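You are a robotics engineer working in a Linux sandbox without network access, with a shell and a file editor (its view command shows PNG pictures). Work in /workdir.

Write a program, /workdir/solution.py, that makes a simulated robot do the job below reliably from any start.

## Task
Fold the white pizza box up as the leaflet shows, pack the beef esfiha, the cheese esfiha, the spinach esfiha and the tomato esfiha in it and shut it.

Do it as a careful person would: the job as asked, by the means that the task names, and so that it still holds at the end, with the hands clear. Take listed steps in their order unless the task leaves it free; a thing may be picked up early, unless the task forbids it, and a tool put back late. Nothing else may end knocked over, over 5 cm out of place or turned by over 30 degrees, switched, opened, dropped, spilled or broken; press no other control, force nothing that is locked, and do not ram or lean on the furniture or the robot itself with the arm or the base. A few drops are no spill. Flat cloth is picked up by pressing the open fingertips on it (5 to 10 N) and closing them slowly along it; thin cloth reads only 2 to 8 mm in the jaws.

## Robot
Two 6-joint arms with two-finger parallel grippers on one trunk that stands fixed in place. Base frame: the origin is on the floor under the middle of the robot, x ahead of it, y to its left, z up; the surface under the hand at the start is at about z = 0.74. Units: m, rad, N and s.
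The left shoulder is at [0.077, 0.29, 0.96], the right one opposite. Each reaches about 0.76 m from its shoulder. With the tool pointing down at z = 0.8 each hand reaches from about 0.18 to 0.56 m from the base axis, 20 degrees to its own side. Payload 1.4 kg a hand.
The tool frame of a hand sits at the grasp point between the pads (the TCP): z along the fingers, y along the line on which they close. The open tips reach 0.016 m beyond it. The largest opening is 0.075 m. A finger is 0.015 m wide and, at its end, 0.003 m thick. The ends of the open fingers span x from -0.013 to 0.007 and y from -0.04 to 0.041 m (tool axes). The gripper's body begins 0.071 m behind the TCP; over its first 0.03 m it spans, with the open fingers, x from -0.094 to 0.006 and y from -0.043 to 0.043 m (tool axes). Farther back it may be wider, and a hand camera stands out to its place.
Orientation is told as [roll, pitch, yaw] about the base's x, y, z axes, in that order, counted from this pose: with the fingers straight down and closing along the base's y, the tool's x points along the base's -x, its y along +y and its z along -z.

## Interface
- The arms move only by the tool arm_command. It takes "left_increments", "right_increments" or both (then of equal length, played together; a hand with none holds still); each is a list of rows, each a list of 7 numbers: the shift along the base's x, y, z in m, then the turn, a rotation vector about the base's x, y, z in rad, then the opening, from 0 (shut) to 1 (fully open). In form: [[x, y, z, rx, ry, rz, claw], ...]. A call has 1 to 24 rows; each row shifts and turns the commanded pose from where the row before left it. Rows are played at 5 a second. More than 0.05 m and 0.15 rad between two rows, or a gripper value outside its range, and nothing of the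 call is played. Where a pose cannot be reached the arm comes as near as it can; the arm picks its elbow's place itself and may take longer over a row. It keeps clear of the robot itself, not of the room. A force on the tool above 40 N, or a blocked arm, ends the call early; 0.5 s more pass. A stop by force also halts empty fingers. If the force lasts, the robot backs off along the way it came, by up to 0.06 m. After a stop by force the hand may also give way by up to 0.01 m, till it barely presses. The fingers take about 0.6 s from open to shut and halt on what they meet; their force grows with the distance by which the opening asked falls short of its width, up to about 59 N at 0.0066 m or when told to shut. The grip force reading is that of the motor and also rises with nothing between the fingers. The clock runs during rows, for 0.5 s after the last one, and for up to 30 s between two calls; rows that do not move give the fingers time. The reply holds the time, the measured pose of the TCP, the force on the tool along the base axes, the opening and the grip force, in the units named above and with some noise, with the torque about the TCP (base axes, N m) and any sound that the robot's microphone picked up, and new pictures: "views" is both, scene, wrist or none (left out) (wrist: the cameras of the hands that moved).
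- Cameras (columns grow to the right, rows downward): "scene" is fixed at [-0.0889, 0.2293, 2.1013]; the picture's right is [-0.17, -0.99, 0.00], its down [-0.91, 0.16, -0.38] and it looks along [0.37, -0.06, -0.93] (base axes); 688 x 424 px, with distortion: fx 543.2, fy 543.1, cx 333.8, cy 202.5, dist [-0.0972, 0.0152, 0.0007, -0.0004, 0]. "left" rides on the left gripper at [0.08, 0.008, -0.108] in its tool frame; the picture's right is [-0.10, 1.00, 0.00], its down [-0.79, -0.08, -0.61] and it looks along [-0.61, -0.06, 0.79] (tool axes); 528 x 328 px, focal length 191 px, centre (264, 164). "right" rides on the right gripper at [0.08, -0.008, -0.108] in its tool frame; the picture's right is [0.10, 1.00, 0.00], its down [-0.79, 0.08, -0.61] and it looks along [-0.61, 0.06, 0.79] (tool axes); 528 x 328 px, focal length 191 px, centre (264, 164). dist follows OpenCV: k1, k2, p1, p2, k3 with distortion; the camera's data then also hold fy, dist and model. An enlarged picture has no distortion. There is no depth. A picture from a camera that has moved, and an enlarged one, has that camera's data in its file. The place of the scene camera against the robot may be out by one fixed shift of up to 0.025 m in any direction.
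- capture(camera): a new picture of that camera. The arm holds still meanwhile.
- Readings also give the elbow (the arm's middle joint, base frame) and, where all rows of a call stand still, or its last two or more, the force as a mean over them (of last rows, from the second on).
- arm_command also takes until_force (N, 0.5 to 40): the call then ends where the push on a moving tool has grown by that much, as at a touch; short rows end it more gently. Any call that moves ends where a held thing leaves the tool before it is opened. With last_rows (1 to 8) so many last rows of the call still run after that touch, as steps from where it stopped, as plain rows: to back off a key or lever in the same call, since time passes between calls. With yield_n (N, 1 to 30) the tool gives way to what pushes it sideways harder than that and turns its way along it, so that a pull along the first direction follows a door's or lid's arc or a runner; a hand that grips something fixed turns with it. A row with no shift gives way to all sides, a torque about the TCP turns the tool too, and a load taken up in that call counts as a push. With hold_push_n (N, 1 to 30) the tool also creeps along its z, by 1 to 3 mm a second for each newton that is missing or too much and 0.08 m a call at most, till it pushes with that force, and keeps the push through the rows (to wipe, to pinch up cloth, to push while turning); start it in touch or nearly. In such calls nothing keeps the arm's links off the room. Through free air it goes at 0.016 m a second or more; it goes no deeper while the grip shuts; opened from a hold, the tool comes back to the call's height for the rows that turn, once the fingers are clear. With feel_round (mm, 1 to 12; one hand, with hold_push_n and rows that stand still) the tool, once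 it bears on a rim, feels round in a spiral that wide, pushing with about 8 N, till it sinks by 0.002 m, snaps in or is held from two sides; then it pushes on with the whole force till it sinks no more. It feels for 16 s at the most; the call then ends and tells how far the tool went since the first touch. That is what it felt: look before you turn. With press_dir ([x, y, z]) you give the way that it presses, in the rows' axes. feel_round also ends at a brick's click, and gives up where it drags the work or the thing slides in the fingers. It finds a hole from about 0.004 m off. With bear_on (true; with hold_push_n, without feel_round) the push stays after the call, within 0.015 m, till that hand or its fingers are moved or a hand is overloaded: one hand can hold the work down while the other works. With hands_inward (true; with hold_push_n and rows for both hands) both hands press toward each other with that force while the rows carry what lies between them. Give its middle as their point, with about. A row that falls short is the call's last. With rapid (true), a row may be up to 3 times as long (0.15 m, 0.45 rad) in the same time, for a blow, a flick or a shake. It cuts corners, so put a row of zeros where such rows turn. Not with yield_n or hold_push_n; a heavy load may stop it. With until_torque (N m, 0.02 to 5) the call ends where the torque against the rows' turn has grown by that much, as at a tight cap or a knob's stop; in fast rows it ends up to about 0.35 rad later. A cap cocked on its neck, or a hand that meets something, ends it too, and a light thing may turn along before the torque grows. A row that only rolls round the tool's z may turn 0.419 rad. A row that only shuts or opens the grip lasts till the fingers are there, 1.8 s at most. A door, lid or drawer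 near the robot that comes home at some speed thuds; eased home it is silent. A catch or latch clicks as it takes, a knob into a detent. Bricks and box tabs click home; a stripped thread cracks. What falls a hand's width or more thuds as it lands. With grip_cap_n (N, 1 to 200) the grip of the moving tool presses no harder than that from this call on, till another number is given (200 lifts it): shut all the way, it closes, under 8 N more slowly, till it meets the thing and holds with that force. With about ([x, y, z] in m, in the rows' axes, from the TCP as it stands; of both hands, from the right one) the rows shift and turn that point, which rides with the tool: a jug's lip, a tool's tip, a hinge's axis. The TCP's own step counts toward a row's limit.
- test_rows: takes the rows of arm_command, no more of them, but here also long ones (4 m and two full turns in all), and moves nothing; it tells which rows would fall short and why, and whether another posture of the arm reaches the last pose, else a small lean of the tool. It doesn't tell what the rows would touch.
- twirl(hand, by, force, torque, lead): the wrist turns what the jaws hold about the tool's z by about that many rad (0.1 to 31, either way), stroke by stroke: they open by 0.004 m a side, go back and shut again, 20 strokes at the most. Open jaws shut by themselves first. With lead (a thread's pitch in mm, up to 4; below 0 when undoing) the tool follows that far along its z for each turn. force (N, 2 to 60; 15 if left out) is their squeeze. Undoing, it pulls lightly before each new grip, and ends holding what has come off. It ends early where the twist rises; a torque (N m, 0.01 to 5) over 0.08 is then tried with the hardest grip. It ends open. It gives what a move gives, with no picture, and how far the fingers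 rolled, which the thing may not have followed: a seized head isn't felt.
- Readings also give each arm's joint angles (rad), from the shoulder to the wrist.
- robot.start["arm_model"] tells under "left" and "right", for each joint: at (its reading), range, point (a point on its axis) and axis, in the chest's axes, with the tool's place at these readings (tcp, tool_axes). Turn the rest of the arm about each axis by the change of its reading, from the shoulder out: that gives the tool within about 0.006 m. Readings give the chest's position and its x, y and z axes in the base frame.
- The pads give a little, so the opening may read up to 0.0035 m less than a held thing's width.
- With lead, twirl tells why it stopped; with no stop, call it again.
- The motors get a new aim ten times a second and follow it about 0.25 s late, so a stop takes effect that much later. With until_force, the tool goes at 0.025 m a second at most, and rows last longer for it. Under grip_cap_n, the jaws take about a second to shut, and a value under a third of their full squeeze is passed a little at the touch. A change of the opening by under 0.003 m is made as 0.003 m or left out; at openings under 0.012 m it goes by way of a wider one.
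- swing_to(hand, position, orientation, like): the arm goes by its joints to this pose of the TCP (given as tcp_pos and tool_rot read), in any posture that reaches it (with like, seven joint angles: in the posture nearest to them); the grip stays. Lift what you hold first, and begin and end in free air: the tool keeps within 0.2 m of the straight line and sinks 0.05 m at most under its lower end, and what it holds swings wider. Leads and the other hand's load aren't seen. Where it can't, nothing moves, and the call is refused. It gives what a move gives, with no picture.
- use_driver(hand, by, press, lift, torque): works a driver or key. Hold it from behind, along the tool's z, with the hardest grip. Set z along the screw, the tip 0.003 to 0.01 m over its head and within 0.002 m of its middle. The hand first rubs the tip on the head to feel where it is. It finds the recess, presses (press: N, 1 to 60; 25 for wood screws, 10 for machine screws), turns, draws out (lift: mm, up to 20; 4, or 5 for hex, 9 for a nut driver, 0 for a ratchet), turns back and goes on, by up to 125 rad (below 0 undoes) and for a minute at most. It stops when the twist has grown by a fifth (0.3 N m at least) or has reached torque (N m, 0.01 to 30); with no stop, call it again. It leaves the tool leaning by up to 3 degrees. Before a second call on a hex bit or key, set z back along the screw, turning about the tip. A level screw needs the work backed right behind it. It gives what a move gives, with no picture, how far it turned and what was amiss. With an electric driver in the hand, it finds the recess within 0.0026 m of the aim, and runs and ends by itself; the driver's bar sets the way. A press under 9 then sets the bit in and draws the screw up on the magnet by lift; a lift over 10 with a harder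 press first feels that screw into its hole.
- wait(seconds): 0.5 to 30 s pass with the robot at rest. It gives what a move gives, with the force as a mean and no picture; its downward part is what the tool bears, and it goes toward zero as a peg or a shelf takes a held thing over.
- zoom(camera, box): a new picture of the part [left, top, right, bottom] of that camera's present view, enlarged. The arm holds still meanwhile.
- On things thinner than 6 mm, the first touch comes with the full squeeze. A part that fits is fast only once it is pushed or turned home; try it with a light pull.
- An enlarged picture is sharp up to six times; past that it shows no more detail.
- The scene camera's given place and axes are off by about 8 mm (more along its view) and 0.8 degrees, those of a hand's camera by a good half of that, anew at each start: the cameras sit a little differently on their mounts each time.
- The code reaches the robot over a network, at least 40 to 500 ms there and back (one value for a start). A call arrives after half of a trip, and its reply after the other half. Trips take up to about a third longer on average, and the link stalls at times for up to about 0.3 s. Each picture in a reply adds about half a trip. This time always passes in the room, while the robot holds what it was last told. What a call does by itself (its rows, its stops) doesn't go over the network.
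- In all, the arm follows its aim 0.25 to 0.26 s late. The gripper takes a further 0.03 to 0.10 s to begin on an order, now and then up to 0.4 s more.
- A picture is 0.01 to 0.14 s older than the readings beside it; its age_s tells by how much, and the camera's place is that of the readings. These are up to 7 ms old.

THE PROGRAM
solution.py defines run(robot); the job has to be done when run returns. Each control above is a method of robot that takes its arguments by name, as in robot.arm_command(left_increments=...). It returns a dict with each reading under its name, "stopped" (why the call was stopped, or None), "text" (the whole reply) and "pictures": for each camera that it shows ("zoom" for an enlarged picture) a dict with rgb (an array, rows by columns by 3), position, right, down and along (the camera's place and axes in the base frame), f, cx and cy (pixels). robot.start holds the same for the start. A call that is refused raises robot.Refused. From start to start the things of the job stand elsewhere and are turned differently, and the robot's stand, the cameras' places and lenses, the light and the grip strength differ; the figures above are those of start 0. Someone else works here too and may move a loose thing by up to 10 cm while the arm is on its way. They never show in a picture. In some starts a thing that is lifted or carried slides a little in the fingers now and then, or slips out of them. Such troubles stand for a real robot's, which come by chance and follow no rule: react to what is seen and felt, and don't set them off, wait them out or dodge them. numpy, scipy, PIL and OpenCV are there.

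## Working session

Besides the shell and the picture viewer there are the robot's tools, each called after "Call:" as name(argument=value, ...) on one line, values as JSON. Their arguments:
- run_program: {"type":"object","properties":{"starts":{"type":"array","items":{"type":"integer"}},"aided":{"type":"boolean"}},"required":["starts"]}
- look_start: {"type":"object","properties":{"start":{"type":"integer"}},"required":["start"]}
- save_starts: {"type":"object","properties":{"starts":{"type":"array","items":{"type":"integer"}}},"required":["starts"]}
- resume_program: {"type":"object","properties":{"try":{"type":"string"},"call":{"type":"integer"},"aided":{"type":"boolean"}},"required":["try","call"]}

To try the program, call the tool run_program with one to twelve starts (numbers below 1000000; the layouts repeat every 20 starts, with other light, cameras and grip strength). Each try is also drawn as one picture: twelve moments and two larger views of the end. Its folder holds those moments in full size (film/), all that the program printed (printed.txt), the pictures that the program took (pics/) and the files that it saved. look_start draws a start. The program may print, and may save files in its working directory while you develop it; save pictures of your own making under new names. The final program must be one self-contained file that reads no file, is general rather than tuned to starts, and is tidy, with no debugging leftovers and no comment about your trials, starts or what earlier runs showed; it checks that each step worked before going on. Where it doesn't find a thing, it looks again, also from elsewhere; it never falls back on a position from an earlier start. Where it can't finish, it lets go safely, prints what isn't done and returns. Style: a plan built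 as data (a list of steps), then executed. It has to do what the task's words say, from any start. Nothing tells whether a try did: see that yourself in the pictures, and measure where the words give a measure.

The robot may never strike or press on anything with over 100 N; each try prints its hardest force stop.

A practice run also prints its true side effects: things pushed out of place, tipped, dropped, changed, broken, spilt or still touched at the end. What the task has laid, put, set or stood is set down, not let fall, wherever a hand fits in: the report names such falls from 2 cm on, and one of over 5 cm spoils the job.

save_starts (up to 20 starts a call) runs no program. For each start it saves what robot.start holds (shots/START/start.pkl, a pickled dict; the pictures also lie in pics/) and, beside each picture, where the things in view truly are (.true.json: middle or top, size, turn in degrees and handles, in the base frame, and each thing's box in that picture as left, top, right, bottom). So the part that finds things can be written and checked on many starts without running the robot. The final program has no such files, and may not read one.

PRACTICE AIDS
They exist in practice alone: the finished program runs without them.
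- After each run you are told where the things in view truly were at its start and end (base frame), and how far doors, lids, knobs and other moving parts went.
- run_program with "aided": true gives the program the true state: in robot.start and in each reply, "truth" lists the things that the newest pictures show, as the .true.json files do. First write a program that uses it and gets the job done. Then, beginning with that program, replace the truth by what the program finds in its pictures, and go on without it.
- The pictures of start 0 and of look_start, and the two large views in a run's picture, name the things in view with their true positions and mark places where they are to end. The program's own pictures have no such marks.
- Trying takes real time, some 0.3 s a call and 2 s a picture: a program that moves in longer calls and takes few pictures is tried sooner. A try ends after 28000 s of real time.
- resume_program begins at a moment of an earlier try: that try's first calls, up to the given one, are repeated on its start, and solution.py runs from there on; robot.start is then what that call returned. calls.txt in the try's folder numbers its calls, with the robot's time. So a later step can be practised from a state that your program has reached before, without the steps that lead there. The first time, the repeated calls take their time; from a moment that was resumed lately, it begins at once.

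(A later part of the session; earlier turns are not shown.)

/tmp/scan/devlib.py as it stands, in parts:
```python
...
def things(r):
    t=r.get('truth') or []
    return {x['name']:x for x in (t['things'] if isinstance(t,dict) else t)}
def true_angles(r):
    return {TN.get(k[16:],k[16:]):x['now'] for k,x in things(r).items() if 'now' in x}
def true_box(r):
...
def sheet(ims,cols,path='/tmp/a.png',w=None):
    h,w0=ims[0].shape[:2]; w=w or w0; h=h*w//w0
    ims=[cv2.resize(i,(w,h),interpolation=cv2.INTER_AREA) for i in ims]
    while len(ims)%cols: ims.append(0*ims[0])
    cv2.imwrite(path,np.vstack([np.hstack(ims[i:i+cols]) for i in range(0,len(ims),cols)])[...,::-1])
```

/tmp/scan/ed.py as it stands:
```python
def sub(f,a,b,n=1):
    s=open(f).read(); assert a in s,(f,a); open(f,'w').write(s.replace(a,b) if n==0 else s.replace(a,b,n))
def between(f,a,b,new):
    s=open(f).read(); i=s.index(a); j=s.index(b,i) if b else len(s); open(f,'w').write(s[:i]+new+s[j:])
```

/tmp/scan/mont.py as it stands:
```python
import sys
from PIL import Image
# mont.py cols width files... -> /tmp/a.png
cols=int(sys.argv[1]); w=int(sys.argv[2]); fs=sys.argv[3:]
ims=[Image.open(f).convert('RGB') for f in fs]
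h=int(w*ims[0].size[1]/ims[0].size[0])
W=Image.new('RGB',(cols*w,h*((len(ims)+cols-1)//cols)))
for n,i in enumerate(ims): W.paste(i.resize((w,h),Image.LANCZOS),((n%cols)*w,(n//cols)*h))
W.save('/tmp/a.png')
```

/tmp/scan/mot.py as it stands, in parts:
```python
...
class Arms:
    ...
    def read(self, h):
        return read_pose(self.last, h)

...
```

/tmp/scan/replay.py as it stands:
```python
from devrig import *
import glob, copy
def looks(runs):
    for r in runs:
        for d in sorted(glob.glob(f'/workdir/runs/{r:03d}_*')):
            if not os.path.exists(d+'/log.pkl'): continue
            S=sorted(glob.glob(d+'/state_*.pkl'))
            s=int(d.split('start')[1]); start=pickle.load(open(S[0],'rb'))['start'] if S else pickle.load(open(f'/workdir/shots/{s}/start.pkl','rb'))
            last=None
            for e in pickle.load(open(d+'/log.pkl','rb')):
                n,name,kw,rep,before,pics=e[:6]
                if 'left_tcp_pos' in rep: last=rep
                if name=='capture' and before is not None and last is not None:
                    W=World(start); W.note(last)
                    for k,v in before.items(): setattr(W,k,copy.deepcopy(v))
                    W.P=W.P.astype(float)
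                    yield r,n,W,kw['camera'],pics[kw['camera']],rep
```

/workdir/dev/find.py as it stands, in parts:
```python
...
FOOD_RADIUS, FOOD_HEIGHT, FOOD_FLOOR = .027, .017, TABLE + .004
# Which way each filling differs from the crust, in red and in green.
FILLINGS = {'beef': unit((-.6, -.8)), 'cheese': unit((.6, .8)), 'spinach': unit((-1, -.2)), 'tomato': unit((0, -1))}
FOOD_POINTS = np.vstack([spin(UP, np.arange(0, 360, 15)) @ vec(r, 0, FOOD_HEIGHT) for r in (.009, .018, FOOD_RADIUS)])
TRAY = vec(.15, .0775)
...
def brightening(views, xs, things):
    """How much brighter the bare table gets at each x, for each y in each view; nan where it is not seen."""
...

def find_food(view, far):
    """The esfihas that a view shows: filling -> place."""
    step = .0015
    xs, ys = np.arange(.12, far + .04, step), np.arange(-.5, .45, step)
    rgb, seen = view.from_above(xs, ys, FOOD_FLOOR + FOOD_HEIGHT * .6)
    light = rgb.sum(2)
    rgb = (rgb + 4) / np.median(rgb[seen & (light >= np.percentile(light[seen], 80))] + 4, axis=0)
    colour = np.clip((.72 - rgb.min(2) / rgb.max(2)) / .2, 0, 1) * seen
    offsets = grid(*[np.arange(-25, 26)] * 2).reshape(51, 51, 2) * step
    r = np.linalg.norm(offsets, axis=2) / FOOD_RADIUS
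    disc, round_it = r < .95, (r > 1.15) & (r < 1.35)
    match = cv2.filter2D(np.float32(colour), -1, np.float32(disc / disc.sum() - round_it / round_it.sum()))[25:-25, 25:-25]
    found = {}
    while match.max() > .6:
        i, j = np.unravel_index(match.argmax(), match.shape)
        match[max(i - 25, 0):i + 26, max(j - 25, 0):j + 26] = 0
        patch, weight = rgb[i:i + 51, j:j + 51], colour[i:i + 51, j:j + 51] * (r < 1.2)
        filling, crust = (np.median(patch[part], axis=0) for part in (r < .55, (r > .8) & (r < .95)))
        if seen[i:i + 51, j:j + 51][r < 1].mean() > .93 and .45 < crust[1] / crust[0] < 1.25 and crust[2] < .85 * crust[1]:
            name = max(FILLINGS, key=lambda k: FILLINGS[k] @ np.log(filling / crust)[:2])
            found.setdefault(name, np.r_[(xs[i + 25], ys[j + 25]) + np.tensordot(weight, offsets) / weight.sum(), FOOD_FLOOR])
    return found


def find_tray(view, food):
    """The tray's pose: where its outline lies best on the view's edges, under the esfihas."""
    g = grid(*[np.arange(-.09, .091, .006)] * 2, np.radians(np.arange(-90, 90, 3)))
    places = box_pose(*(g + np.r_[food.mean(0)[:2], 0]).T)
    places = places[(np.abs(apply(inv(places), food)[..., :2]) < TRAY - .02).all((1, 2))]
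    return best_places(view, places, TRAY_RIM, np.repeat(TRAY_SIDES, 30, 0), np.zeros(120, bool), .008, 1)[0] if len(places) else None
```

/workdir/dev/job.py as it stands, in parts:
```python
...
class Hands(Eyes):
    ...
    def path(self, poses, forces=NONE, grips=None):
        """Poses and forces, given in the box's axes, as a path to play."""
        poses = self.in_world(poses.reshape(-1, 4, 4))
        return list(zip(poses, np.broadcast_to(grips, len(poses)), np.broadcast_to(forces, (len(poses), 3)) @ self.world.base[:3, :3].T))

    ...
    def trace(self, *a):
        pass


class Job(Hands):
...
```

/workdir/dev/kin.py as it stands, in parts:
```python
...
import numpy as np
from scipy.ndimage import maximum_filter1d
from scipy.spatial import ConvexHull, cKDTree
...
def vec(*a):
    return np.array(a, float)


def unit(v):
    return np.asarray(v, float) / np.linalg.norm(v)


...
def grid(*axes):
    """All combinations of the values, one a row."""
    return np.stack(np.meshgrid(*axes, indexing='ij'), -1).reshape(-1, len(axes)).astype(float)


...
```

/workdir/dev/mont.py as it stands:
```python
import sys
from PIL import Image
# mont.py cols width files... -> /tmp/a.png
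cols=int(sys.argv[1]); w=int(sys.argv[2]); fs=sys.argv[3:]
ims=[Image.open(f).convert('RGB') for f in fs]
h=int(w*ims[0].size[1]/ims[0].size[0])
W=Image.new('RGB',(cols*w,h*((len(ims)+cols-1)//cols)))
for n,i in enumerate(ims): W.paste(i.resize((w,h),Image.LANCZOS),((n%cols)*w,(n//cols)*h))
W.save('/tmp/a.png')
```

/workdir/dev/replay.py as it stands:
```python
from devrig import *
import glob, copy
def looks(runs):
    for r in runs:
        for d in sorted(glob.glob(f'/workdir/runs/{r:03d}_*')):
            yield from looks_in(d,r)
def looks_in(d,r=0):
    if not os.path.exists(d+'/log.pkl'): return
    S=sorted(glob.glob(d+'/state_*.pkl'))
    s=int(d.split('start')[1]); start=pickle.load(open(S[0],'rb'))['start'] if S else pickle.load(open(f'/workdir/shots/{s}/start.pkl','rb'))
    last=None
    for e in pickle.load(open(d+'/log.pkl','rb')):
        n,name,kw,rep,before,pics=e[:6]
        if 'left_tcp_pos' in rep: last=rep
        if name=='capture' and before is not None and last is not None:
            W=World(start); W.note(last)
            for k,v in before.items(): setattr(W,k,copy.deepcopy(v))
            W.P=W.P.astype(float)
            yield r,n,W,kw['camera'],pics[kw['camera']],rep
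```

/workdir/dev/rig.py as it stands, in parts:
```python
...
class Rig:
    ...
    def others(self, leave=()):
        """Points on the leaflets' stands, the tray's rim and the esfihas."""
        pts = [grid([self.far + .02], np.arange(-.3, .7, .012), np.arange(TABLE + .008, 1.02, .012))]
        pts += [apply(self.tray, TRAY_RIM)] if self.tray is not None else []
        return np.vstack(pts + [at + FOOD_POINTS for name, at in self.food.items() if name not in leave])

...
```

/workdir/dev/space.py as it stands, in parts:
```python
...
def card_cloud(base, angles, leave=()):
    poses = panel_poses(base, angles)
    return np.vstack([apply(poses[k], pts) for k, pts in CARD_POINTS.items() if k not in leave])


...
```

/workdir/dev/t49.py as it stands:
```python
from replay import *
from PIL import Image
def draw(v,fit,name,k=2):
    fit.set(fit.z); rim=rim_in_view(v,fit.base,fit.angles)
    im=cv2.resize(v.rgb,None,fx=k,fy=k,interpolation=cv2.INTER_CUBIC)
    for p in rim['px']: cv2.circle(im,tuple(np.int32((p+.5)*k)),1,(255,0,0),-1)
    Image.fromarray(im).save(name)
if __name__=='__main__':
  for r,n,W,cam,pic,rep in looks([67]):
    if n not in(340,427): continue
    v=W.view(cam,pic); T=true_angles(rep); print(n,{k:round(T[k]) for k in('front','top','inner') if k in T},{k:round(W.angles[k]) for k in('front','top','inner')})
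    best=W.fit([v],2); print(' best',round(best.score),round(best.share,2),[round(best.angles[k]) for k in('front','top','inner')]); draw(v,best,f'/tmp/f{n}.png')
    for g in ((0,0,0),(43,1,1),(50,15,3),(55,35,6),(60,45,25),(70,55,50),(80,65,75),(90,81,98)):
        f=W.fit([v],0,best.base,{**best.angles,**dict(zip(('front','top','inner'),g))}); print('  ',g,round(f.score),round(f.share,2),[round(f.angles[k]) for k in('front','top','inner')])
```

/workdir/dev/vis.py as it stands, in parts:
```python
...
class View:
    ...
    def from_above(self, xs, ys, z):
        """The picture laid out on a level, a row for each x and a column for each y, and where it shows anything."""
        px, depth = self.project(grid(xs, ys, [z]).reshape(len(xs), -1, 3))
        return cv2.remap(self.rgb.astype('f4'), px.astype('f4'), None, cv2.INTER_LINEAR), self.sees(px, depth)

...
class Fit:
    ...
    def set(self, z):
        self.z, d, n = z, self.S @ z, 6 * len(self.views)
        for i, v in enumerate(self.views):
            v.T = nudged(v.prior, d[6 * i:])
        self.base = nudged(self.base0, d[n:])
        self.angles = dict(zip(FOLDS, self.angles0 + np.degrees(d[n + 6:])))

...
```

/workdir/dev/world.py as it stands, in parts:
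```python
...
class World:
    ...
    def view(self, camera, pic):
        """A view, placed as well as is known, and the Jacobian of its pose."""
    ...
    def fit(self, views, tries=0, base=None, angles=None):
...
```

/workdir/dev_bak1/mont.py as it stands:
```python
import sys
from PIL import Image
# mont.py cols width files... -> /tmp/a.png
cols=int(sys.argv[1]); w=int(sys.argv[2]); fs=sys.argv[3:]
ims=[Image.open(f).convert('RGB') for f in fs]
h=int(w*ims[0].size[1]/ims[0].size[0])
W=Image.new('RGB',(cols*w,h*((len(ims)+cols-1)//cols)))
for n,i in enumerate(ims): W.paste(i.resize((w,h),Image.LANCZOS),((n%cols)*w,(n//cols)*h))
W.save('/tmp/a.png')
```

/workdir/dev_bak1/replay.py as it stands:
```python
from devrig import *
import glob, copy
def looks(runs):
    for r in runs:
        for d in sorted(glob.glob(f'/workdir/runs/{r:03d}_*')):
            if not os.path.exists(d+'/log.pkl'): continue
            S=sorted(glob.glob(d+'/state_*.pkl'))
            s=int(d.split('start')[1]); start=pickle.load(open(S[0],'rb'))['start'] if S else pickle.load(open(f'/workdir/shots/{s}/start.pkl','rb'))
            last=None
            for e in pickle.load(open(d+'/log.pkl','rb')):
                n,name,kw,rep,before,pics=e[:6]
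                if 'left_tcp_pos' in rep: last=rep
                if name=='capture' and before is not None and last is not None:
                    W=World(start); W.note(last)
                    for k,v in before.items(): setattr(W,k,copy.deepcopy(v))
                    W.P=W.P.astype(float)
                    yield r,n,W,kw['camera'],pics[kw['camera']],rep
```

```bash
cd /workdir/dev; python3 - <<'EOF'
import pickle
for n,name,kw,r,*_ in pickle.load(open('/workdir/runs/073_start1/log.pkl','rb')):
    if n in(589,590): print(n,[l[:260] for l in r['text'].split('\n') if not l.startswith(('left_','right_','chest','time','left joints','right joints'))], r['left_joint angles'], r['left_elbow'], r['right_elbow'])
EOF
cd ../runs; awk '/== raise the back wall/{c++} /== pack the cheese/{exit} c>=1' 073_start11/trace.txt | cut -c1-150 | grep -vE "felt|prise|carry|esfi|rise" | head -40; for s in 0 1 2 4 5 7 9 10 11 12 13; do echo -n "$s: "; awk '/== raise the back wall/{c++} /== pack/{exit} c>=1' 073_start$s/brief.txt | grep " box " | grep -oE "(back|lid|flap)=[-0-9]+\([-+0-9]+\)" | tr '\n' ' '; echo; done
```

```text
589 [] [-0.086, 0.534, 0.0, 2.098, 0.442, 0.581, 0.005] [0.2141, 0.313, 1.1872] [0.2351, -0.243, 1.1671]
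590 ['stops so far: 1, the hardest at 46 N', 'stopped in row 8 (left hand): the force on the tool passed its limit at 46 N (the readings are from after the stop); the commanded pose is now the measured one'] [0.148, 0.485, 0.0, 2.101, 0.309, 0.754, 0.312] [0.2022, 0.279, 1.1931] [0.235, -0.2471, 1.168]
== raise the back wall and the lid 0.7 @474 1309s
474 plan (0.7308103323487084, array([-40.,   0.,  10., -15.]), array([ 20. , -23.7])) 
478 see (0.73, 63) [-2.3  9.4  2.2]
485 see (0.72, 63) [-3.7  7.2  1.7]
491 in l [-36.8 367.8   1.1] F [-2.  5.  3.]   [-3.5  7.2  1.7]
512 locate (0.6, 56) [-3.6  7.1  1.7]
512 box [369. 122.  -1.] [-4.5  7.4  2.3] lid=9(+1) back=34(+3) wingF=93(-1)
== fold in the flap 0.4 @512 1374s
512 plan ('left', [0.38, 30.0], array([  1.,  30.,   0., 130.]), array([ -0., -25.])) 
516 see (0.36, -2) [-4.4  7.4  2.3]
516 BACK OFF the box is not where it was
524 locate (0.6, 56) [-4.5  7.4  2.3]
524 box [369. 123.  -1.] [-4.3  8.8  2.3] 
== fold in the flap 0.2 @524 1402s
524 plan ('left', [0.26, 30.0], array([  1.,  15.,   0., 130.]), array([-0., -0.])) 
528 see (0.55, 22) [-4.2  8.8  2.3]
535 see (0.51, 20) [-5.   6.5  1.9]
536 pinched l [ -3.9 277.5 176.1] F [-3.  7.  9.] 0.0 flap=10 bearF=84 [-5.2  7.7  2. ]
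539 twisted l [ -0.2 295.6  95.8] F [ 1. -1.  1.]  flap=0 lid=17 [-5.2  7.7  2. ]
547 locate (0.56, 47) [-5.3  7.7  2.2]
547 box [369. 124.  -1.] [-3.8 10.6  2.4] back=5(+31) lid=17(-7)
551 plan (array([ 32.,   0., -10.]), 0.47) 
554 plan (array([ 32.,  20., -10.]), 0.5) 
561 plan (array([ 32., -10., -10.]), 0.47) 
564 plan (array([ 32.,  10., -10.]), 0.48) 
571 plan (array([ 32.,   0., -10.]), 0.47) 
578 BACK OFF it is not where it was
586 locate (0.54, 45) [-3.8 10.6  2.4]
586 box [369. 125.  -0.] [-4.4 12.   2.8] back=5(+30)
590 plan (array([ 32.,  10., -10.]), 0.55) 
597 plan (array([ 32.,   0., -10.]), 0.6) 
604 plan (array([ 32., -40., -10.]), 0.59) 
607 shift [-1.4 -5.3  0. ] 
609 gripped r [  46.6 -312.     8.3] F [-1.  0.  0.] (51.2, 5.8)  [-4.3 11.9  2.6]
619 locate (0.53, 44) [-4.4 12.   2.8]
619 box [369. 125.  -1.] [-4.4 12.3  2.6] back=5(+30)
0: lid=10(+0) back=35(-1) back=26(-1) flap=68(+0) 
1: lid=10(-4) back=35(+3) back=23(+10) 
2: lid=9(-2) back=34(+1) back=25(+2) flap=68(+1) 
4: lid=10(+0) back=35(-1) back=27(+0) flap=70(+0) 
5: lid=10(-3) back=35(+3) back=23(+3) 
7: lid=9(-4) back=34(+3) back=23(-1) 
9: lid=9(-1) back=34(+0) back=26(-1) flap=68(-3) 
10: lid=9(-5) back=35(+4) back=22(+2) 
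11: lid=9(+1) back=34(+3) back=5(+31) lid=17(-7) 
12: lid=9(-1) back=35(+0) back=27(+0) flap=68(+0) 
13: lid=9(+1) back=34(-1) back=28(+1) flap=68(+1) 
```

```bash
cd /workdir/dev; cat > t55.py <<'EOF'
from t49 import *
import sys
# usage: dir:call ...
for k,a in enumerate(sys.argv[1:]):
  d,N=a.split(':')
  for r,n,W,cam,pic,rep in looks_in(f'/workdir/runs/{d}'):
    if n!=int(N): continue
    v=W.view(cam,pic); T=true_angles(rep)
    best=W.fit([v],2); print(a,cam,'best',round(best.score),round(best.share,2),{k:(round(t),round(best.angles[k])) for k,t in T.items() if abs(t-best.angles[k])>3}); draw(v,best,f'/tmp/f{k}.png')
EOF
python3 t55.py 073_start11:512 073_start11:516 073_start11:547 073_start0:$(grep -m1 -A3 "== pack the beef" ../runs/073_start0/trace.txt | grep -m1 plan | cut -d' ' -f1); grep -m1 -A9 "== pack the beef" ../runs/073_start0/trace.txt | cut -c1-100;  python3 mont.py 2 800 /tmp/f0.png /tmp/f1.png /tmp/f2.png /tmp/f3.png
```

```text
073_start11:512 left best 60 0.61 {'wingN': (88, 92)}
073_start11:516 left best -1 0.36 {'front': (90, 81)}
073_start11:547 left best 47 0.56 {'sideN': (89, 92), 'back': (5, 36), 'wingN': (88, 92), 'lid': (17, 10)}
073_start0:559 right best 0 0.36 {'wingN': (89, 93), 'front': (90, 82)}
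== pack the beef esfiha 0.1 @555 1381s
559 plan (array([ 24.,  20., -10.]), 0.22) 
566 plan (array([ 24.,  20., -10.]), 0.22) 
573 plan (array([ 24.,  20., -10.]), 0.22) 
580 plan (array([ 24.,  20., -10.]), 0.22) 
587 plan (array([ 24.,  20., -10.]), 0.22) 
594 BACK OFF it is not where it was
602 locate (0.7, 84) [-5.   4.1  0.8]
602 box [359.  93.  -1.] [-4.4  3.9  0.9] 
== pack the beef esfiha 0.1 @602 1440s
```

View /tmp/a.png

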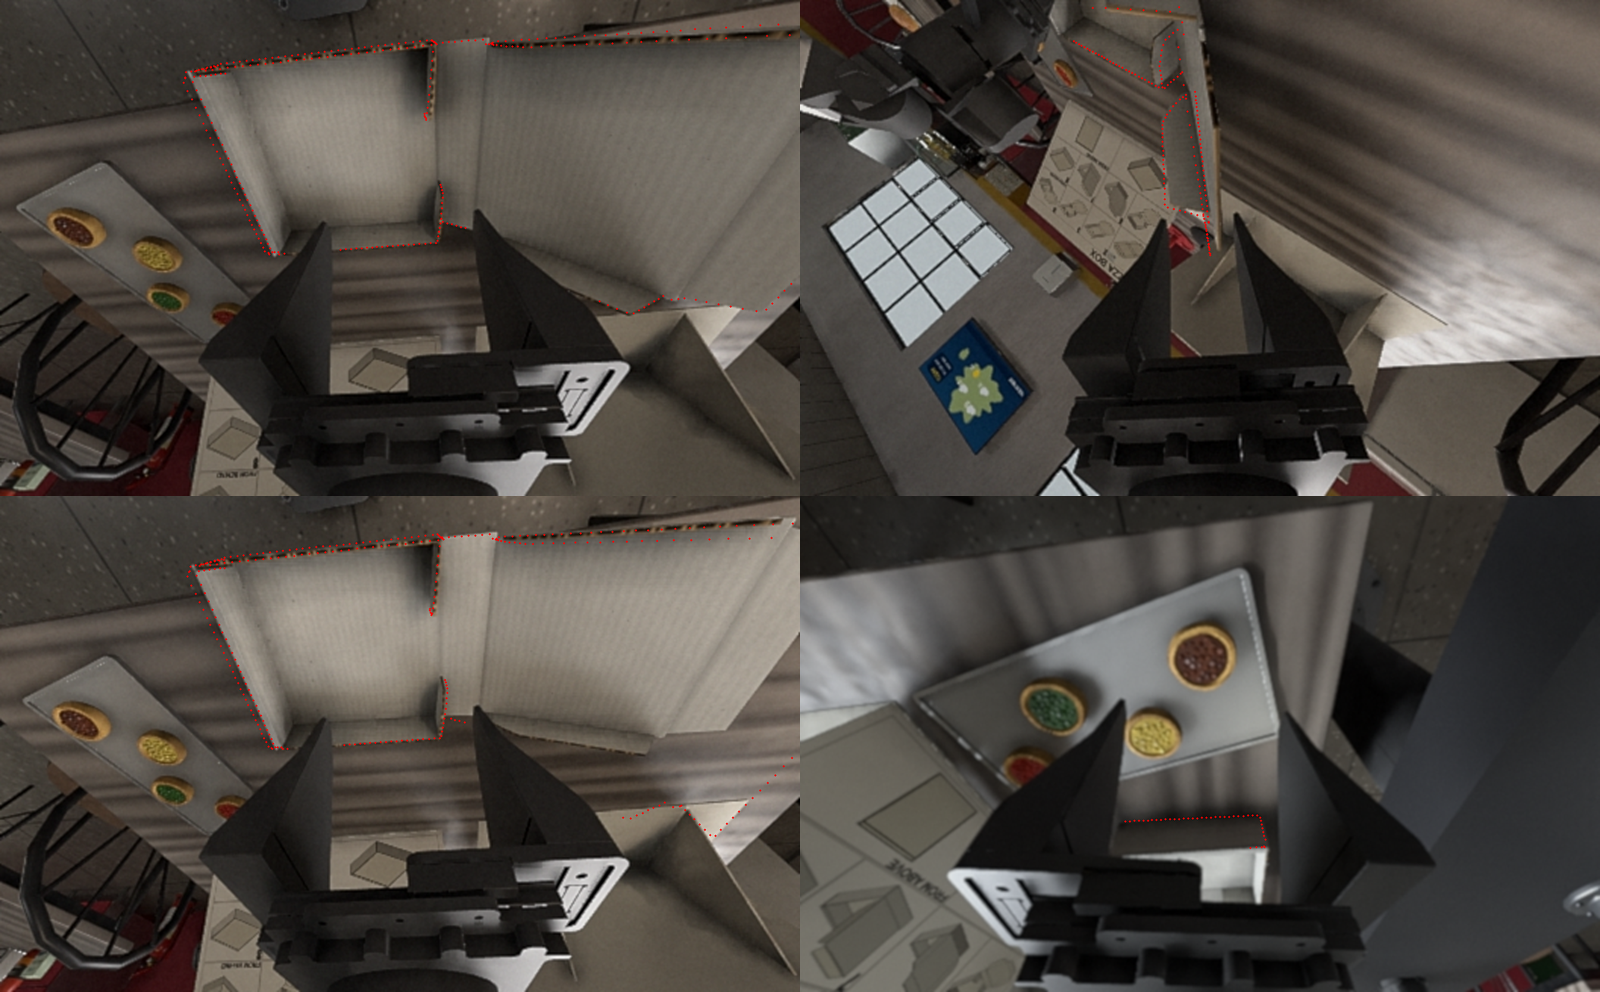

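```bash
cd /workdir/dev; cat > t56.py <<'EOF'
from t49 import *
import sys,re
ims=[]
for s in (0,5,7,10,11,12):
  d=f'/workdir/runs/073_start{s}'; lines=open(d+'/trace.txt').read().split('\n')
  i=[k for k,l in enumerate(lines) if 'it is not where' in l][0]; name=[l for l in lines[:i] if l.startswith('== pack')][-1].split()[3]
  p=[int(l.split()[0]) for l in lines[:i] if ' plan ' in l][-5:]
  far=float([l for l in lines if ' table ' in l][0].split()[3]); out=[]
  for r,n,W,cam,pic,rep in looks_in(d):
    if p[0]<=n<=p[1]:
        v=W.view(cam,pic); f=find_food(v,far); t=things(rep).get(name+' esfiha')
        out.append((n,np.round((f[name]-t['centre'])[:2]*1000) if name in f and t else None,list(f)))
        if n>p[0] and len(out)==2: im=v.rgb.copy(); im[v.hidden]=im[v.hidden]//2+np.uint8([0,0,60]); ims.append(im)
  print(s,name,out,[l for l in lines if ' table ' in l][0])
sheet(ims,3)
EOF
python3 t56.py; grep -h " table " ../runs/073_start{0,1,2,4,5,6,7,9,10,11,12,13}/trace.txt | cut -d' ' -f3,4 | tr '\n' '|'
```

```text
0 beef [(559, array([-1.,  4.]), ['beef']), (562, None, ['cheese']), (566, array([-3.,  5.]), ['cheese', 'beef'])] 82 table 0.198 0.590 
5 spinach [(565, array([ 1., 14.]), ['tomato', 'spinach']), (568, None, []), (572, array([-0., 15.]), ['tomato', 'spinach'])] 74 table 0.139 0.632 
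7 spinach [(543, array([-7.,  6.]), ['tomato', 'beef', 'spinach']), (546, None, ['cheese']), (550, array([-8.,  7.]), ['tomato', 'cheese', 'spinach'])] 82 table 0.193 0.584 
10 beef [(564, array([14., -1.]), ['tomato', 'beef']), (567, None, ['cheese']), (571, array([14.,  0.]), ['tomato', 'beef'])] 74 table 0.365 0.764 
11 beef [(551, array([ 7., 11.]), ['cheese', 'beef']), (554, array([166.,  64.]), ['beef'])] 82 table 0.293 0.686 
12 beef [(545, array([-2., -1.]), ['tomato', 'beef']), (548, array([186.,  69.]), ['beef', 'cheese'])] 82 table 0.299 0.698 
0.198 0.590|0.139 0.531|0.139 0.562|0.139 0.545|0.139 0.632|0.307 0.708|0.193 0.584|0.244 0.636|0.365 0.764|0.293 0.686|0.299 0.698|0.174 0.558|
```

View /tmp/a.png

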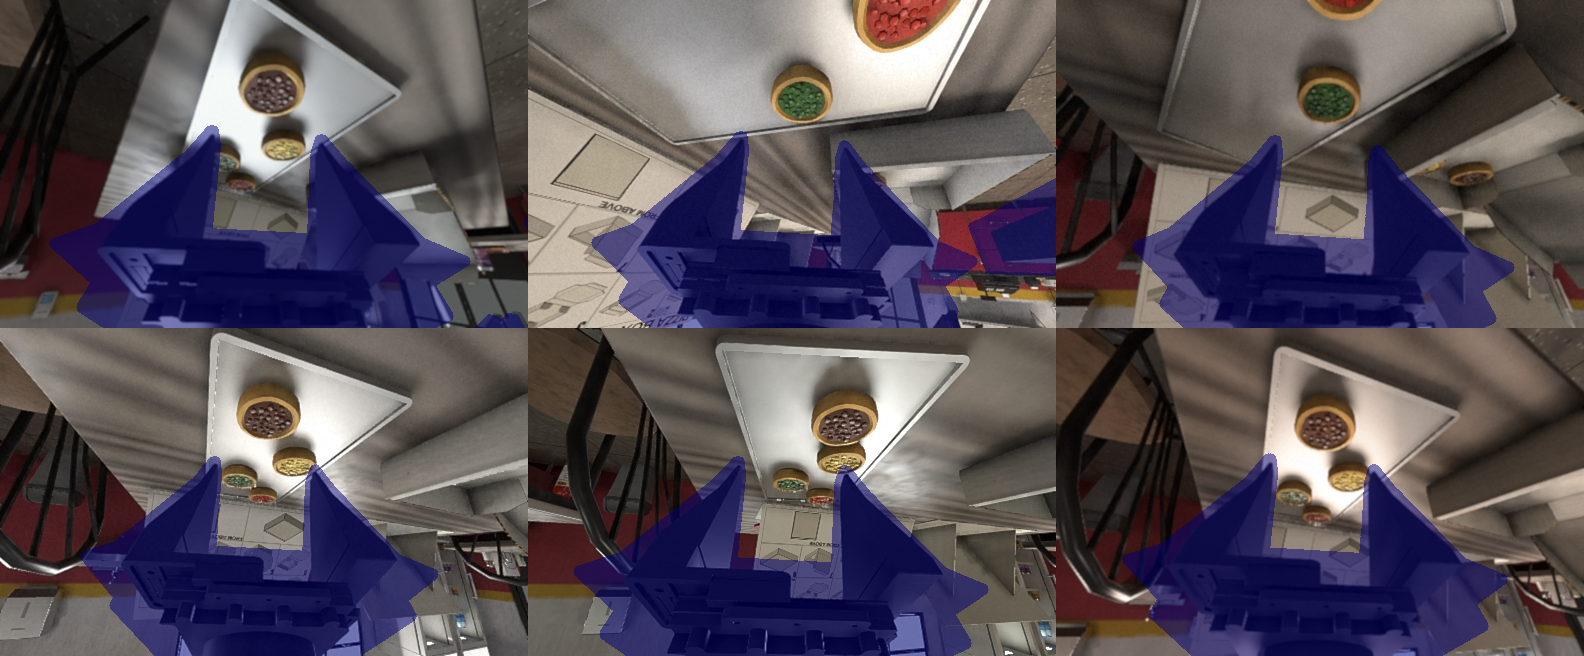

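```bash
cd /workdir/dev; cat > t57.py <<'EOF'
from replay import *
import sys
S=[]
for d in sorted(glob.glob('/workdir/runs/069_*')+glob.glob('/workdir/runs/073_*')):
  lines=open(d+'/trace.txt').read().split('\n'); far=float([l for l in lines if ' table ' in l][0].split()[3])
  pack=[int(l.split('@')[1].split()[0]) for l in lines if l.startswith(('== pack','== shut'))]; food=[int(l.split()[0]) for l in lines if ' food ' in l][0]
  known={}; seen=set()
  log=pickle.load(open(d+'/log.pkl','rb')); K={}
  for e in log:
      for k,t in things(e[3]).items():
          if k.endswith(' esfiha'): known[k.split()[0]]=vec(*t['centre'])
      K[e[0]]=dict(known)
  for r,n,W,cam,pic,rep in looks_in(d):
    if food-9<n<=food or pack and pack[0]<=n<=pack[-1]:
        v=W.view(cam,pic); B=true_box(rep); v.gray=v._near=v.A=None
        S.append((os.path.basename(d),n,cam,v,far,K[n],[k.split()[0] for k in things(rep) if k.endswith(' esfiha')]))
print(len(S)); pickle.dump(S,open('/tmp/food.pkl','wb'))
EOF
python3 t57.py; cat > t58.py <<'EOF'
from devrig import *
S=pickle.load(open('/tmp/food.pkl','rb'))
ims=[]
for d,n,cam,v,far,K,inview in S:
    if (d,n) in (('073_start0',562),('073_start5',568),('073_start7',546),('073_start10',567),('073_start11',554),('073_start12',548)):
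        name='spinach' if d[-1] in '57' else 'beef'; c=K[name]; step=.0015
        xs,ys=np.arange(.12,far+.04,step),np.arange(-.5,.45,step)
        rgb,seen=v.from_above(xs,ys,FOOD_FLOOR+FOOD_HEIGHT*.6); light=rgb.sum(2)
        white=np.median(rgb[seen&(light>=np.percentile(light[seen],80))]+4,axis=0); n_=(rgb+4)/white
        colour=np.clip((.72-n_.min(2)/n_.max(2))/.2,0,1)*seen
        i,j=int((c[0]-.12)/step),int((c[1]+.5)/step); print(d,white,i,len(xs))
        sl=np.s_[max(i-45,0):i+45,j-45:j+45]
        ims.append(cv2.resize(np.hstack([np.uint8(rgb[sl]),np.uint8(colour[sl]*255)[...,None].repeat(3,2)]),(480,240)))
sheet(ims,3)
EOF
python3 t58.py
```

```text
441
073_start0 [164.5 165.7 163.5] 132 340
073_start10 [166.4 158.5 146.5] 232 456
073_start11 [165.5 159.9 150.3] 191 405
073_start12 [174.8 156.8 140.3] 191 412
073_start5 [183.4 175.1 166.3] 202 368
073_start7 [151.2 140.7 127.6] 170 336
```

View /tmp/a.png

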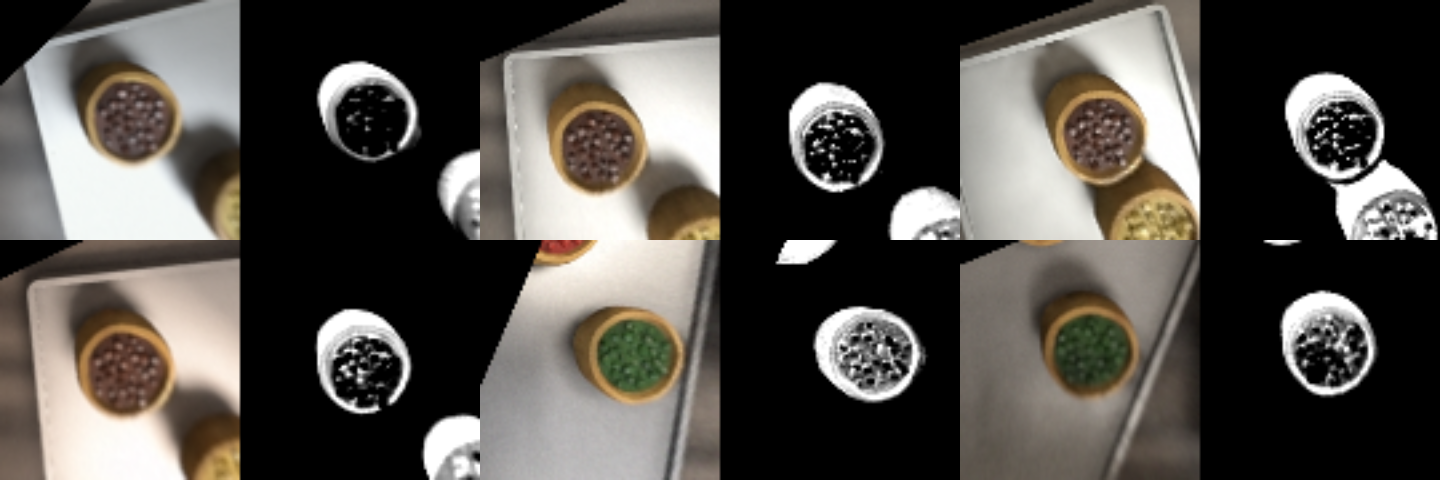

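```bash
cd /workdir/dev; cat > t59.py <<'EOF'
from devrig import *
from scipy.ndimage import binary_fill_holes
S=pickle.load(open('/tmp/food.pkl','rb'))
def blobs(view, far):
    step = .0015
    xs, ys = np.arange(.12, far + .04, step), np.arange(-.5, .45, step)
    rgb, seen = view.from_above(xs, ys, FOOD_FLOOR + FOOD_HEIGHT * .55)
    light = rgb.sum(2)
    rgb = (rgb + 4) / np.median(rgb[seen & (light >= np.percentile(light[seen], 80))] + 4, axis=0)
    colour = np.uint8((rgb.min(2) < .7 * rgb.max(2)) & seen)
    colour = binary_fill_holes(cv2.morphologyEx(colour, cv2.MORPH_CLOSE, np.ones((5, 5))))
    offsets = grid(*[np.arange(-25, 26)] * 2).reshape(51, 51, 2) * step
    r = np.linalg.norm(offsets, axis=2) / FOOD_RADIUS
    disc, round_it = r < .95, (r > 1.15) & (r < 1.35)
    match = cv2.filter2D(np.float32(colour), -1, np.float32(disc / disc.sum() - round_it / round_it.sum()))[25:-25, 25:-25]
    while match.max() > .5:
        m=match.max()
        i, j = np.unravel_index(match.argmax(), match.shape)
        match[max(i - 25, 0):i + 26, max(j - 25, 0):j + 26] = 0
        patch, weight = rgb[i:i + 51, j:j + 51], colour[i:i + 51, j:j + 51] * (r < 1.3)
        at=np.r_[(xs[i + 25], ys[j + 25]) + np.tensordot(weight, offsets) / weight.sum(), FOOD_FLOOR]
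        ray=at-view.T[:3,3]; top=offsets+ray[:2]/ray[2]*FOOD_HEIGHT*.4+(xs[i+25],ys[j+25])-at[:2]
        rt=np.linalg.norm(top,axis=2)/FOOD_RADIUS
        filling, crust = (np.median(patch[part], axis=0) for part in (rt < .55, (rt > .8) & (rt < .97)))
        yield at,m,seen[i:i + 51, j:j + 51][r < 1].mean(),-ray[2]/np.linalg.norm(ray),filling,crust
R=[]
for d,n,cam,v,far,K,inview in S:
    for at,m,sn,el,f,c in blobs(v,far):
        k=min(K,key=lambda k:np.linalg.norm((K[k]-at)[:2])); e=np.linalg.norm((K[k]-at)[:2])
        R.append((d,n,cam,k if e<.03 else 'none',at-K[k],m,sn,el,f,c))
pickle.dump(R,open('/tmp/blobs.pkl','wb'))
import matplotlib; matplotlib.use('Agg'); import matplotlib.pyplot as plt
fig,ax=plt.subplots(2,2,figsize=(14,10)); col=dict(beef='k',cheese='y',spinach='g',tomato='r',none='b')
for d,n,cam,k,e,m,sn,el,f,c in R:
    if sn<.93: continue
    ax[0,0].plot(el,m,'.',color=col[k])
    if el<.6 or m<.55: continue
    s=c[0]-c[2]; ax[0,1].plot(np.clip((f[0]-f[1])/s,-1.5,2),np.clip((f[1]-f[2])/s,-1,2),'.',color=col[k])
    ax[1,0].plot(*np.log(f/c)[:2],'.',color=col[k]); ax[1,1].plot(c[1]/c[0],c[2]/c[1],'.',color=col[k])
plt.tight_layout(); plt.savefig('/tmp/a.png',dpi=70)
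EOF
python3 t59.py
```

```text
Traceback (most recent call last):
  File "/workdir/dev/t59.py", line 32, in <module>
    import matplotlib; matplotlib.use('Agg'); import matplotlib.pyplot as plt
    ^^^^^^^^^^^^^^^^^
ModuleNotFoundError: No module named 'matplotlib'
```

View /tmp/a.png

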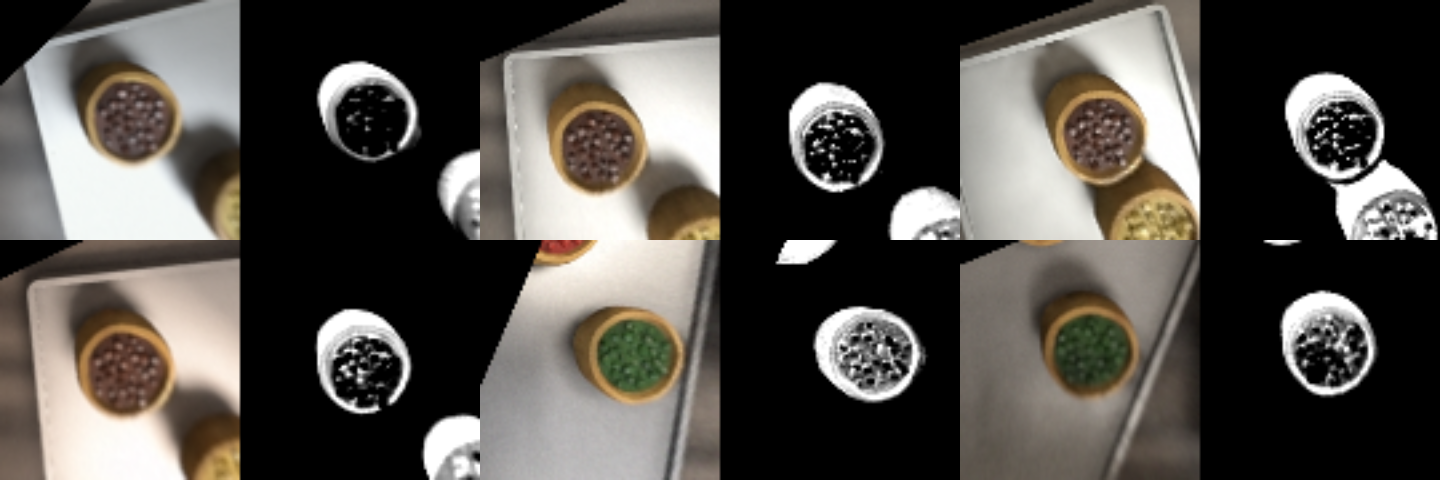

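```bash
cd /workdir/dev; python3 - <<'EOF'
import pickle, numpy as np
np.set_printoptions(precision=2,suppress=True,linewidth=200)
R=pickle.load(open('/tmp/blobs.pkl','rb'))
for k in('beef','cheese','spinach','tomato','none'):
    X=np.array([[m,el,(f[0]-f[1])/(c[0]-c[2]),(f[1]-f[2])/(c[0]-c[2]),*np.log(f/c)[:2],c[1]/c[0],c[2]/c[1]] for d,n,cam,kk,e,m,sn,el,f,c in R if kk==k and sn>.93 and el>.6])
    print(k,len(X),'  m el f1 f2 logR logG G/R B/G')
    for p in (0,2,50,98,100): print('   ',p,np.percentile(X,p,axis=0))
print([(d[4:],n,round(m,2),round(el,2),np.round(c[1]/c[0],2),np.round(c[2]/c[1],2)) for d,n,cam,kk,e,m,sn,el,f,c in R if kk=='none' and sn>.93 and el>.6 and .45<c[1]/c[0]<1.25 and c[2]<.85*c[1]][:12])
EOF
```

```text
beef 261   m el f1 f2 logR logG G/R B/G
    0 [ 0.63  0.6   0.24  0.02 -0.87 -1.25  0.8   0.65]
    2 [ 0.77  0.61  0.25  0.03 -0.8  -1.08  0.81  0.67]
    50 [ 1.    0.9   0.39  0.12 -0.68 -0.89  0.83  0.69]
    98 [ 1.    0.96  0.51  0.18 -0.44 -0.53  0.86  0.76]
    100 [ 1.    0.99  0.57  0.2  -0.06 -0.09  0.87  0.81]
cheese 205   m el f1 f2 logR logG G/R B/G
    0 [ 0.66  0.6   0.2   0.8  -0.05 -0.08  0.78  0.58]
    2 [ 0.71  0.61  0.22  0.92 -0.01  0.02  0.8   0.61]
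    50 [0.99 0.85 0.27 1.02 0.07 0.12 0.84 0.65]
    98 [1.   0.98 0.55 1.6  0.3  0.37 0.89 0.82]
    100 [1.   1.   0.74 2.11 0.44 0.47 0.94 0.86]
spinach 257   m el f1 f2 logR logG G/R B/G
    0 [ 0.79  0.6  -0.56  0.33 -1.2  -0.64  0.8   0.63]
    2 [ 0.81  0.61 -0.52  0.34 -1.17 -0.59  0.82  0.65]
    50 [ 1.    0.86 -0.37  0.46 -1.03 -0.48  0.84  0.69]
    98 [ 1.    0.98 -0.31  0.63 -0.76 -0.31  0.87  0.73]
    100 [ 1.    1.   -0.26  0.73 -0.72 -0.25  0.88  0.75]
tomato 195   m el f1 f2 logR logG G/R B/G
    0 [ 0.8   0.62  0.95  0.02 -0.29 -1.3   0.74  0.63]
    2 [ 0.87  0.62  1.01  0.05 -0.27 -1.12  0.75  0.64]
    50 [ 1.    0.84  1.15  0.08 -0.19 -0.94  0.8   0.69]
    98 [ 1.    0.98  1.54  0.14 -0.03 -0.71  0.84  0.75]
    100 [ 1.    0.99  2.3   0.18  0.18 -0.64  0.89  0.81]
none 1   m el f1 f2 logR logG G/R B/G
    0 [ 0.52  0.7   0.54  0.44 -0.03 -0.03  0.82  0.82]
    2 [ 0.52  0.7   0.54  0.44 -0.03 -0.03  0.82  0.82]
    50 [ 0.52  0.7   0.54  0.44 -0.03 -0.03  0.82  0.82]
    98 [ 0.52  0.7   0.54  0.44 -0.03 -0.03  0.82  0.82]
    100 [ 0.52  0.7   0.54  0.44 -0.03 -0.03  0.82  0.82]
[('start1', 569, np.float32(0.52), np.float64(0.7), np.float32(0.82), np.float32(0.82))]
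```

```bash
cd /workdir/dev; python3 - <<'EOF'
from ed import *
between('find.py',"# Which way each filling","FOOD_POINTS","""# Each filling's red less green and green less blue, as shares of the crust's red less blue. Glare leaves these as they are.
FILLINGS = {'beef': (.4, .1), 'cheese': (.3, 1), 'spinach': (-.4, .45), 'tomato': (1.15, .1)}
""")
between('find.py',"def find_food(view, far):","def find_tray(",'''def find_food(view, far):
    """The esfihas that a view shows whole and not too aslant: filling -> place. They are the round blots of colour of their size."""
    step = .0015
    xs, ys = np.arange(.1, far + .04, step), np.arange(-.55, .45, step)
    rgb, seen = view.from_above(xs, ys, FOOD_FLOOR + FOOD_HEIGHT * .55)
    light = rgb.sum(2)
    rgb = (rgb + 4) / np.median(rgb[seen & (light >= np.percentile(light[seen], 80))] + 4, axis=0)
    blots = binary_fill_holes(cv2.morphologyEx(np.uint8((rgb.min(2) < .7 * rgb.max(2)) & seen), cv2.MORPH_CLOSE, np.ones((5, 5))))
    offsets = grid(*[np.arange(-25, 26)] * 2).reshape(51, 51, 2) * step
    r = np.linalg.norm(offsets, axis=2) / FOOD_RADIUS
    disc, round_it = r < .95, (r > 1.15) & (r < 1.35)
    match = cv2.filter2D(np.float32(blots), -1, np.float32(disc / disc.sum() - round_it / round_it.sum()))[25:-25, 25:-25]
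    found = {}
    while match.max() > .6:
        i, j = np.unravel_index(match.argmax(), match.shape)
        match[max(i - 25, 0):i + 26, max(j - 25, 0):j + 26] = 0
        patch = np.s_[i:i + 51, j:j + 51]
        off = offsets[blots[patch] & (r < 1.3)].mean(0)
        at = np.r_[off + (xs[i + 25], ys[j + 25]), FOOD_FLOOR]
        ray = unit(at - view.T[:3, 3])
        on_top = np.linalg.norm(offsets - off + ray[:2] / ray[2] * FOOD_HEIGHT * .4, axis=2) / FOOD_RADIUS
        filling, crust = (np.median(rgb[patch][part], axis=0) for part in (on_top < .55, (on_top > .8) & (on_top < .97)))
        if seen[patch][r < 1].mean() > .93 and ray[2] < -.6 and .65 < crust[1] / crust[0] < 1 and crust[2] < .9 * crust[1]:
            hue = -np.diff(filling) / (crust[0] - crust[2])
            found.setdefault(min(FILLINGS, key=lambda k: np.linalg.norm(hue - FILLINGS[k])), at)
    return found


''')
sub('kin.py',"import maximum_filter1d","import binary_fill_holes, maximum_filter1d")
EOF
cat > t60.py <<'EOF'
from devrig import *
S=pickle.load(open('/tmp/food.pkl','rb')); E={}; bad=0
for d,n,cam,v,far,K,inview in S:
    for k,at in find_food(v,far).items():
        e=(at-K[k])[:2]*1000
        if np.linalg.norm(e)>25: print('wrong',d,n,k,e)
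        else: E.setdefault((d,cam),[]).append(e)
print(' '.join('%s%s%s'%(d[9:],c[0],np.round(np.std(e,0),1)) for (d,c),e in E.items()))
EOF
python3 t60.py; cat > t61.py <<'EOF'
from replay import *
E=[.205,.155,.155,.305,.155,.255,.305,.205,.255,.255,.355,.305,.305,.155,.255,.255,.305,.155,.205,.255]
import sys
D=[]
for d in sorted(glob.glob('/workdir/runs/07[3-9]_*')+glob.glob('/workdir/runs/0[89]?_*')):
    L=[l.split() for l in open(d+'/trace.txt') if ' table ' in l]
    if not L: continue
    N,far=int(L[0][0]),float(L[0][3]); st=pickle.load(open(d+f'/state_{N}.pkl','rb'))
    V=[]
    for r,n,W,cam,pic,rep in looks_in(d):
        if n>N: break
        V.append(W.view(cam,pic))
    V=V[-3:]; A=Job.__new__(Job); vars(A).update(st['rig']); things_=np.r_[card_cloud(st['world']['base'],{}),A.others()]
    D.append((int(d.split('start')[1]),V,things_,far))
pickle.dump(D,open('/tmp/edge.pkl','wb'))
for s,V,things_,far in D:
    xs=np.arange(.17,far-.3,.002); steps=brightening(V,xs,things_); nearly=maximum_filter1d(np.nan_to_num(steps),5,axis=0)
    out=[]
    for pc in (35,50):
        step=vec(*(np.percentile(row[seen],pc) if seen.sum()>30 else 0 for row,seen in zip(nearly,np.isfinite(steps))))
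        at=np.abs(xs-E[s%20])<.02; out.append('true %.2f other %.2f'%(step[at].max(initial=0),step[~at].max()))
    print(s,E[s%20],out)
    if s==5: sheet([v.rgb for v in V],3)
EOF
python3 t61.py
```

```text
wrong 069_start8 66 beef [   9.4 -248.5]
wrong 073_start5 632 cheese [-4.8 26.8]
wrong 073_start7 622 cheese [-12.   23.7]
10r[0.4 0.5] 17r[0.6 1. ] 3r[1.9 2.1] 3l[1.3 1.1] 8r[1.2 1.3] 0r[3.  3.9] 0l[2.1 2.7] 1r[3.2 3.2] 1l[5.8 2.9] 10r[2.9 2.7] 10l[2. 2.] 11r[2.9 4. ] 11l[3.9 3. ] 12r[2.1 2.5] 12l[1.7 0.7] 13r[1.6 1.4] 13l[3.2 1.5] 2r[2.6 3.1] 2l[1.3 0.9] 4r[2.3 4.7] 4l[1.2 1.2] 5r[2.7 2.6] 5l[4.7 2.1] 6r[0.8 0.5] 7r[2.1 4.7] 7l[2.1 2. ] 9r[1.  2.3] 9l[1.3 1.1]
0 0.205 ['true 0.70 other 0.22', 'true 0.70 other 0.24']
1 0.155 ['true 0.00 other 0.24', 'true 0.00 other 0.26']
10 0.355 ['true 0.70 other 0.29', 'true 0.70 other 0.36']
11 0.305 ['true 0.40 other 0.14', 'true 0.57 other 0.28']
12 0.305 ['true 0.70 other 0.17', 'true 0.70 other 0.20']
13 0.155 ['true 0.35 other 0.26', 'true 0.45 other 0.34']
2 0.155 ['true 0.00 other 0.29', 'true 0.00 other 0.32']
4 0.155 ['true 0.00 other 0.15', 'true 0.05 other 0.23']
5 0.255 ['true 0.32 other 0.15', 'true 0.41 other 0.36']
6 0.305 ['true 0.53 other 0.14', 'true 0.60 other 0.23']
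7 0.205 ['true 0.56 other 0.18', 'true 0.64 other 0.22']
9 0.255 ['true 0.70 other 0.22', 'true 0.70 other 0.44']
```

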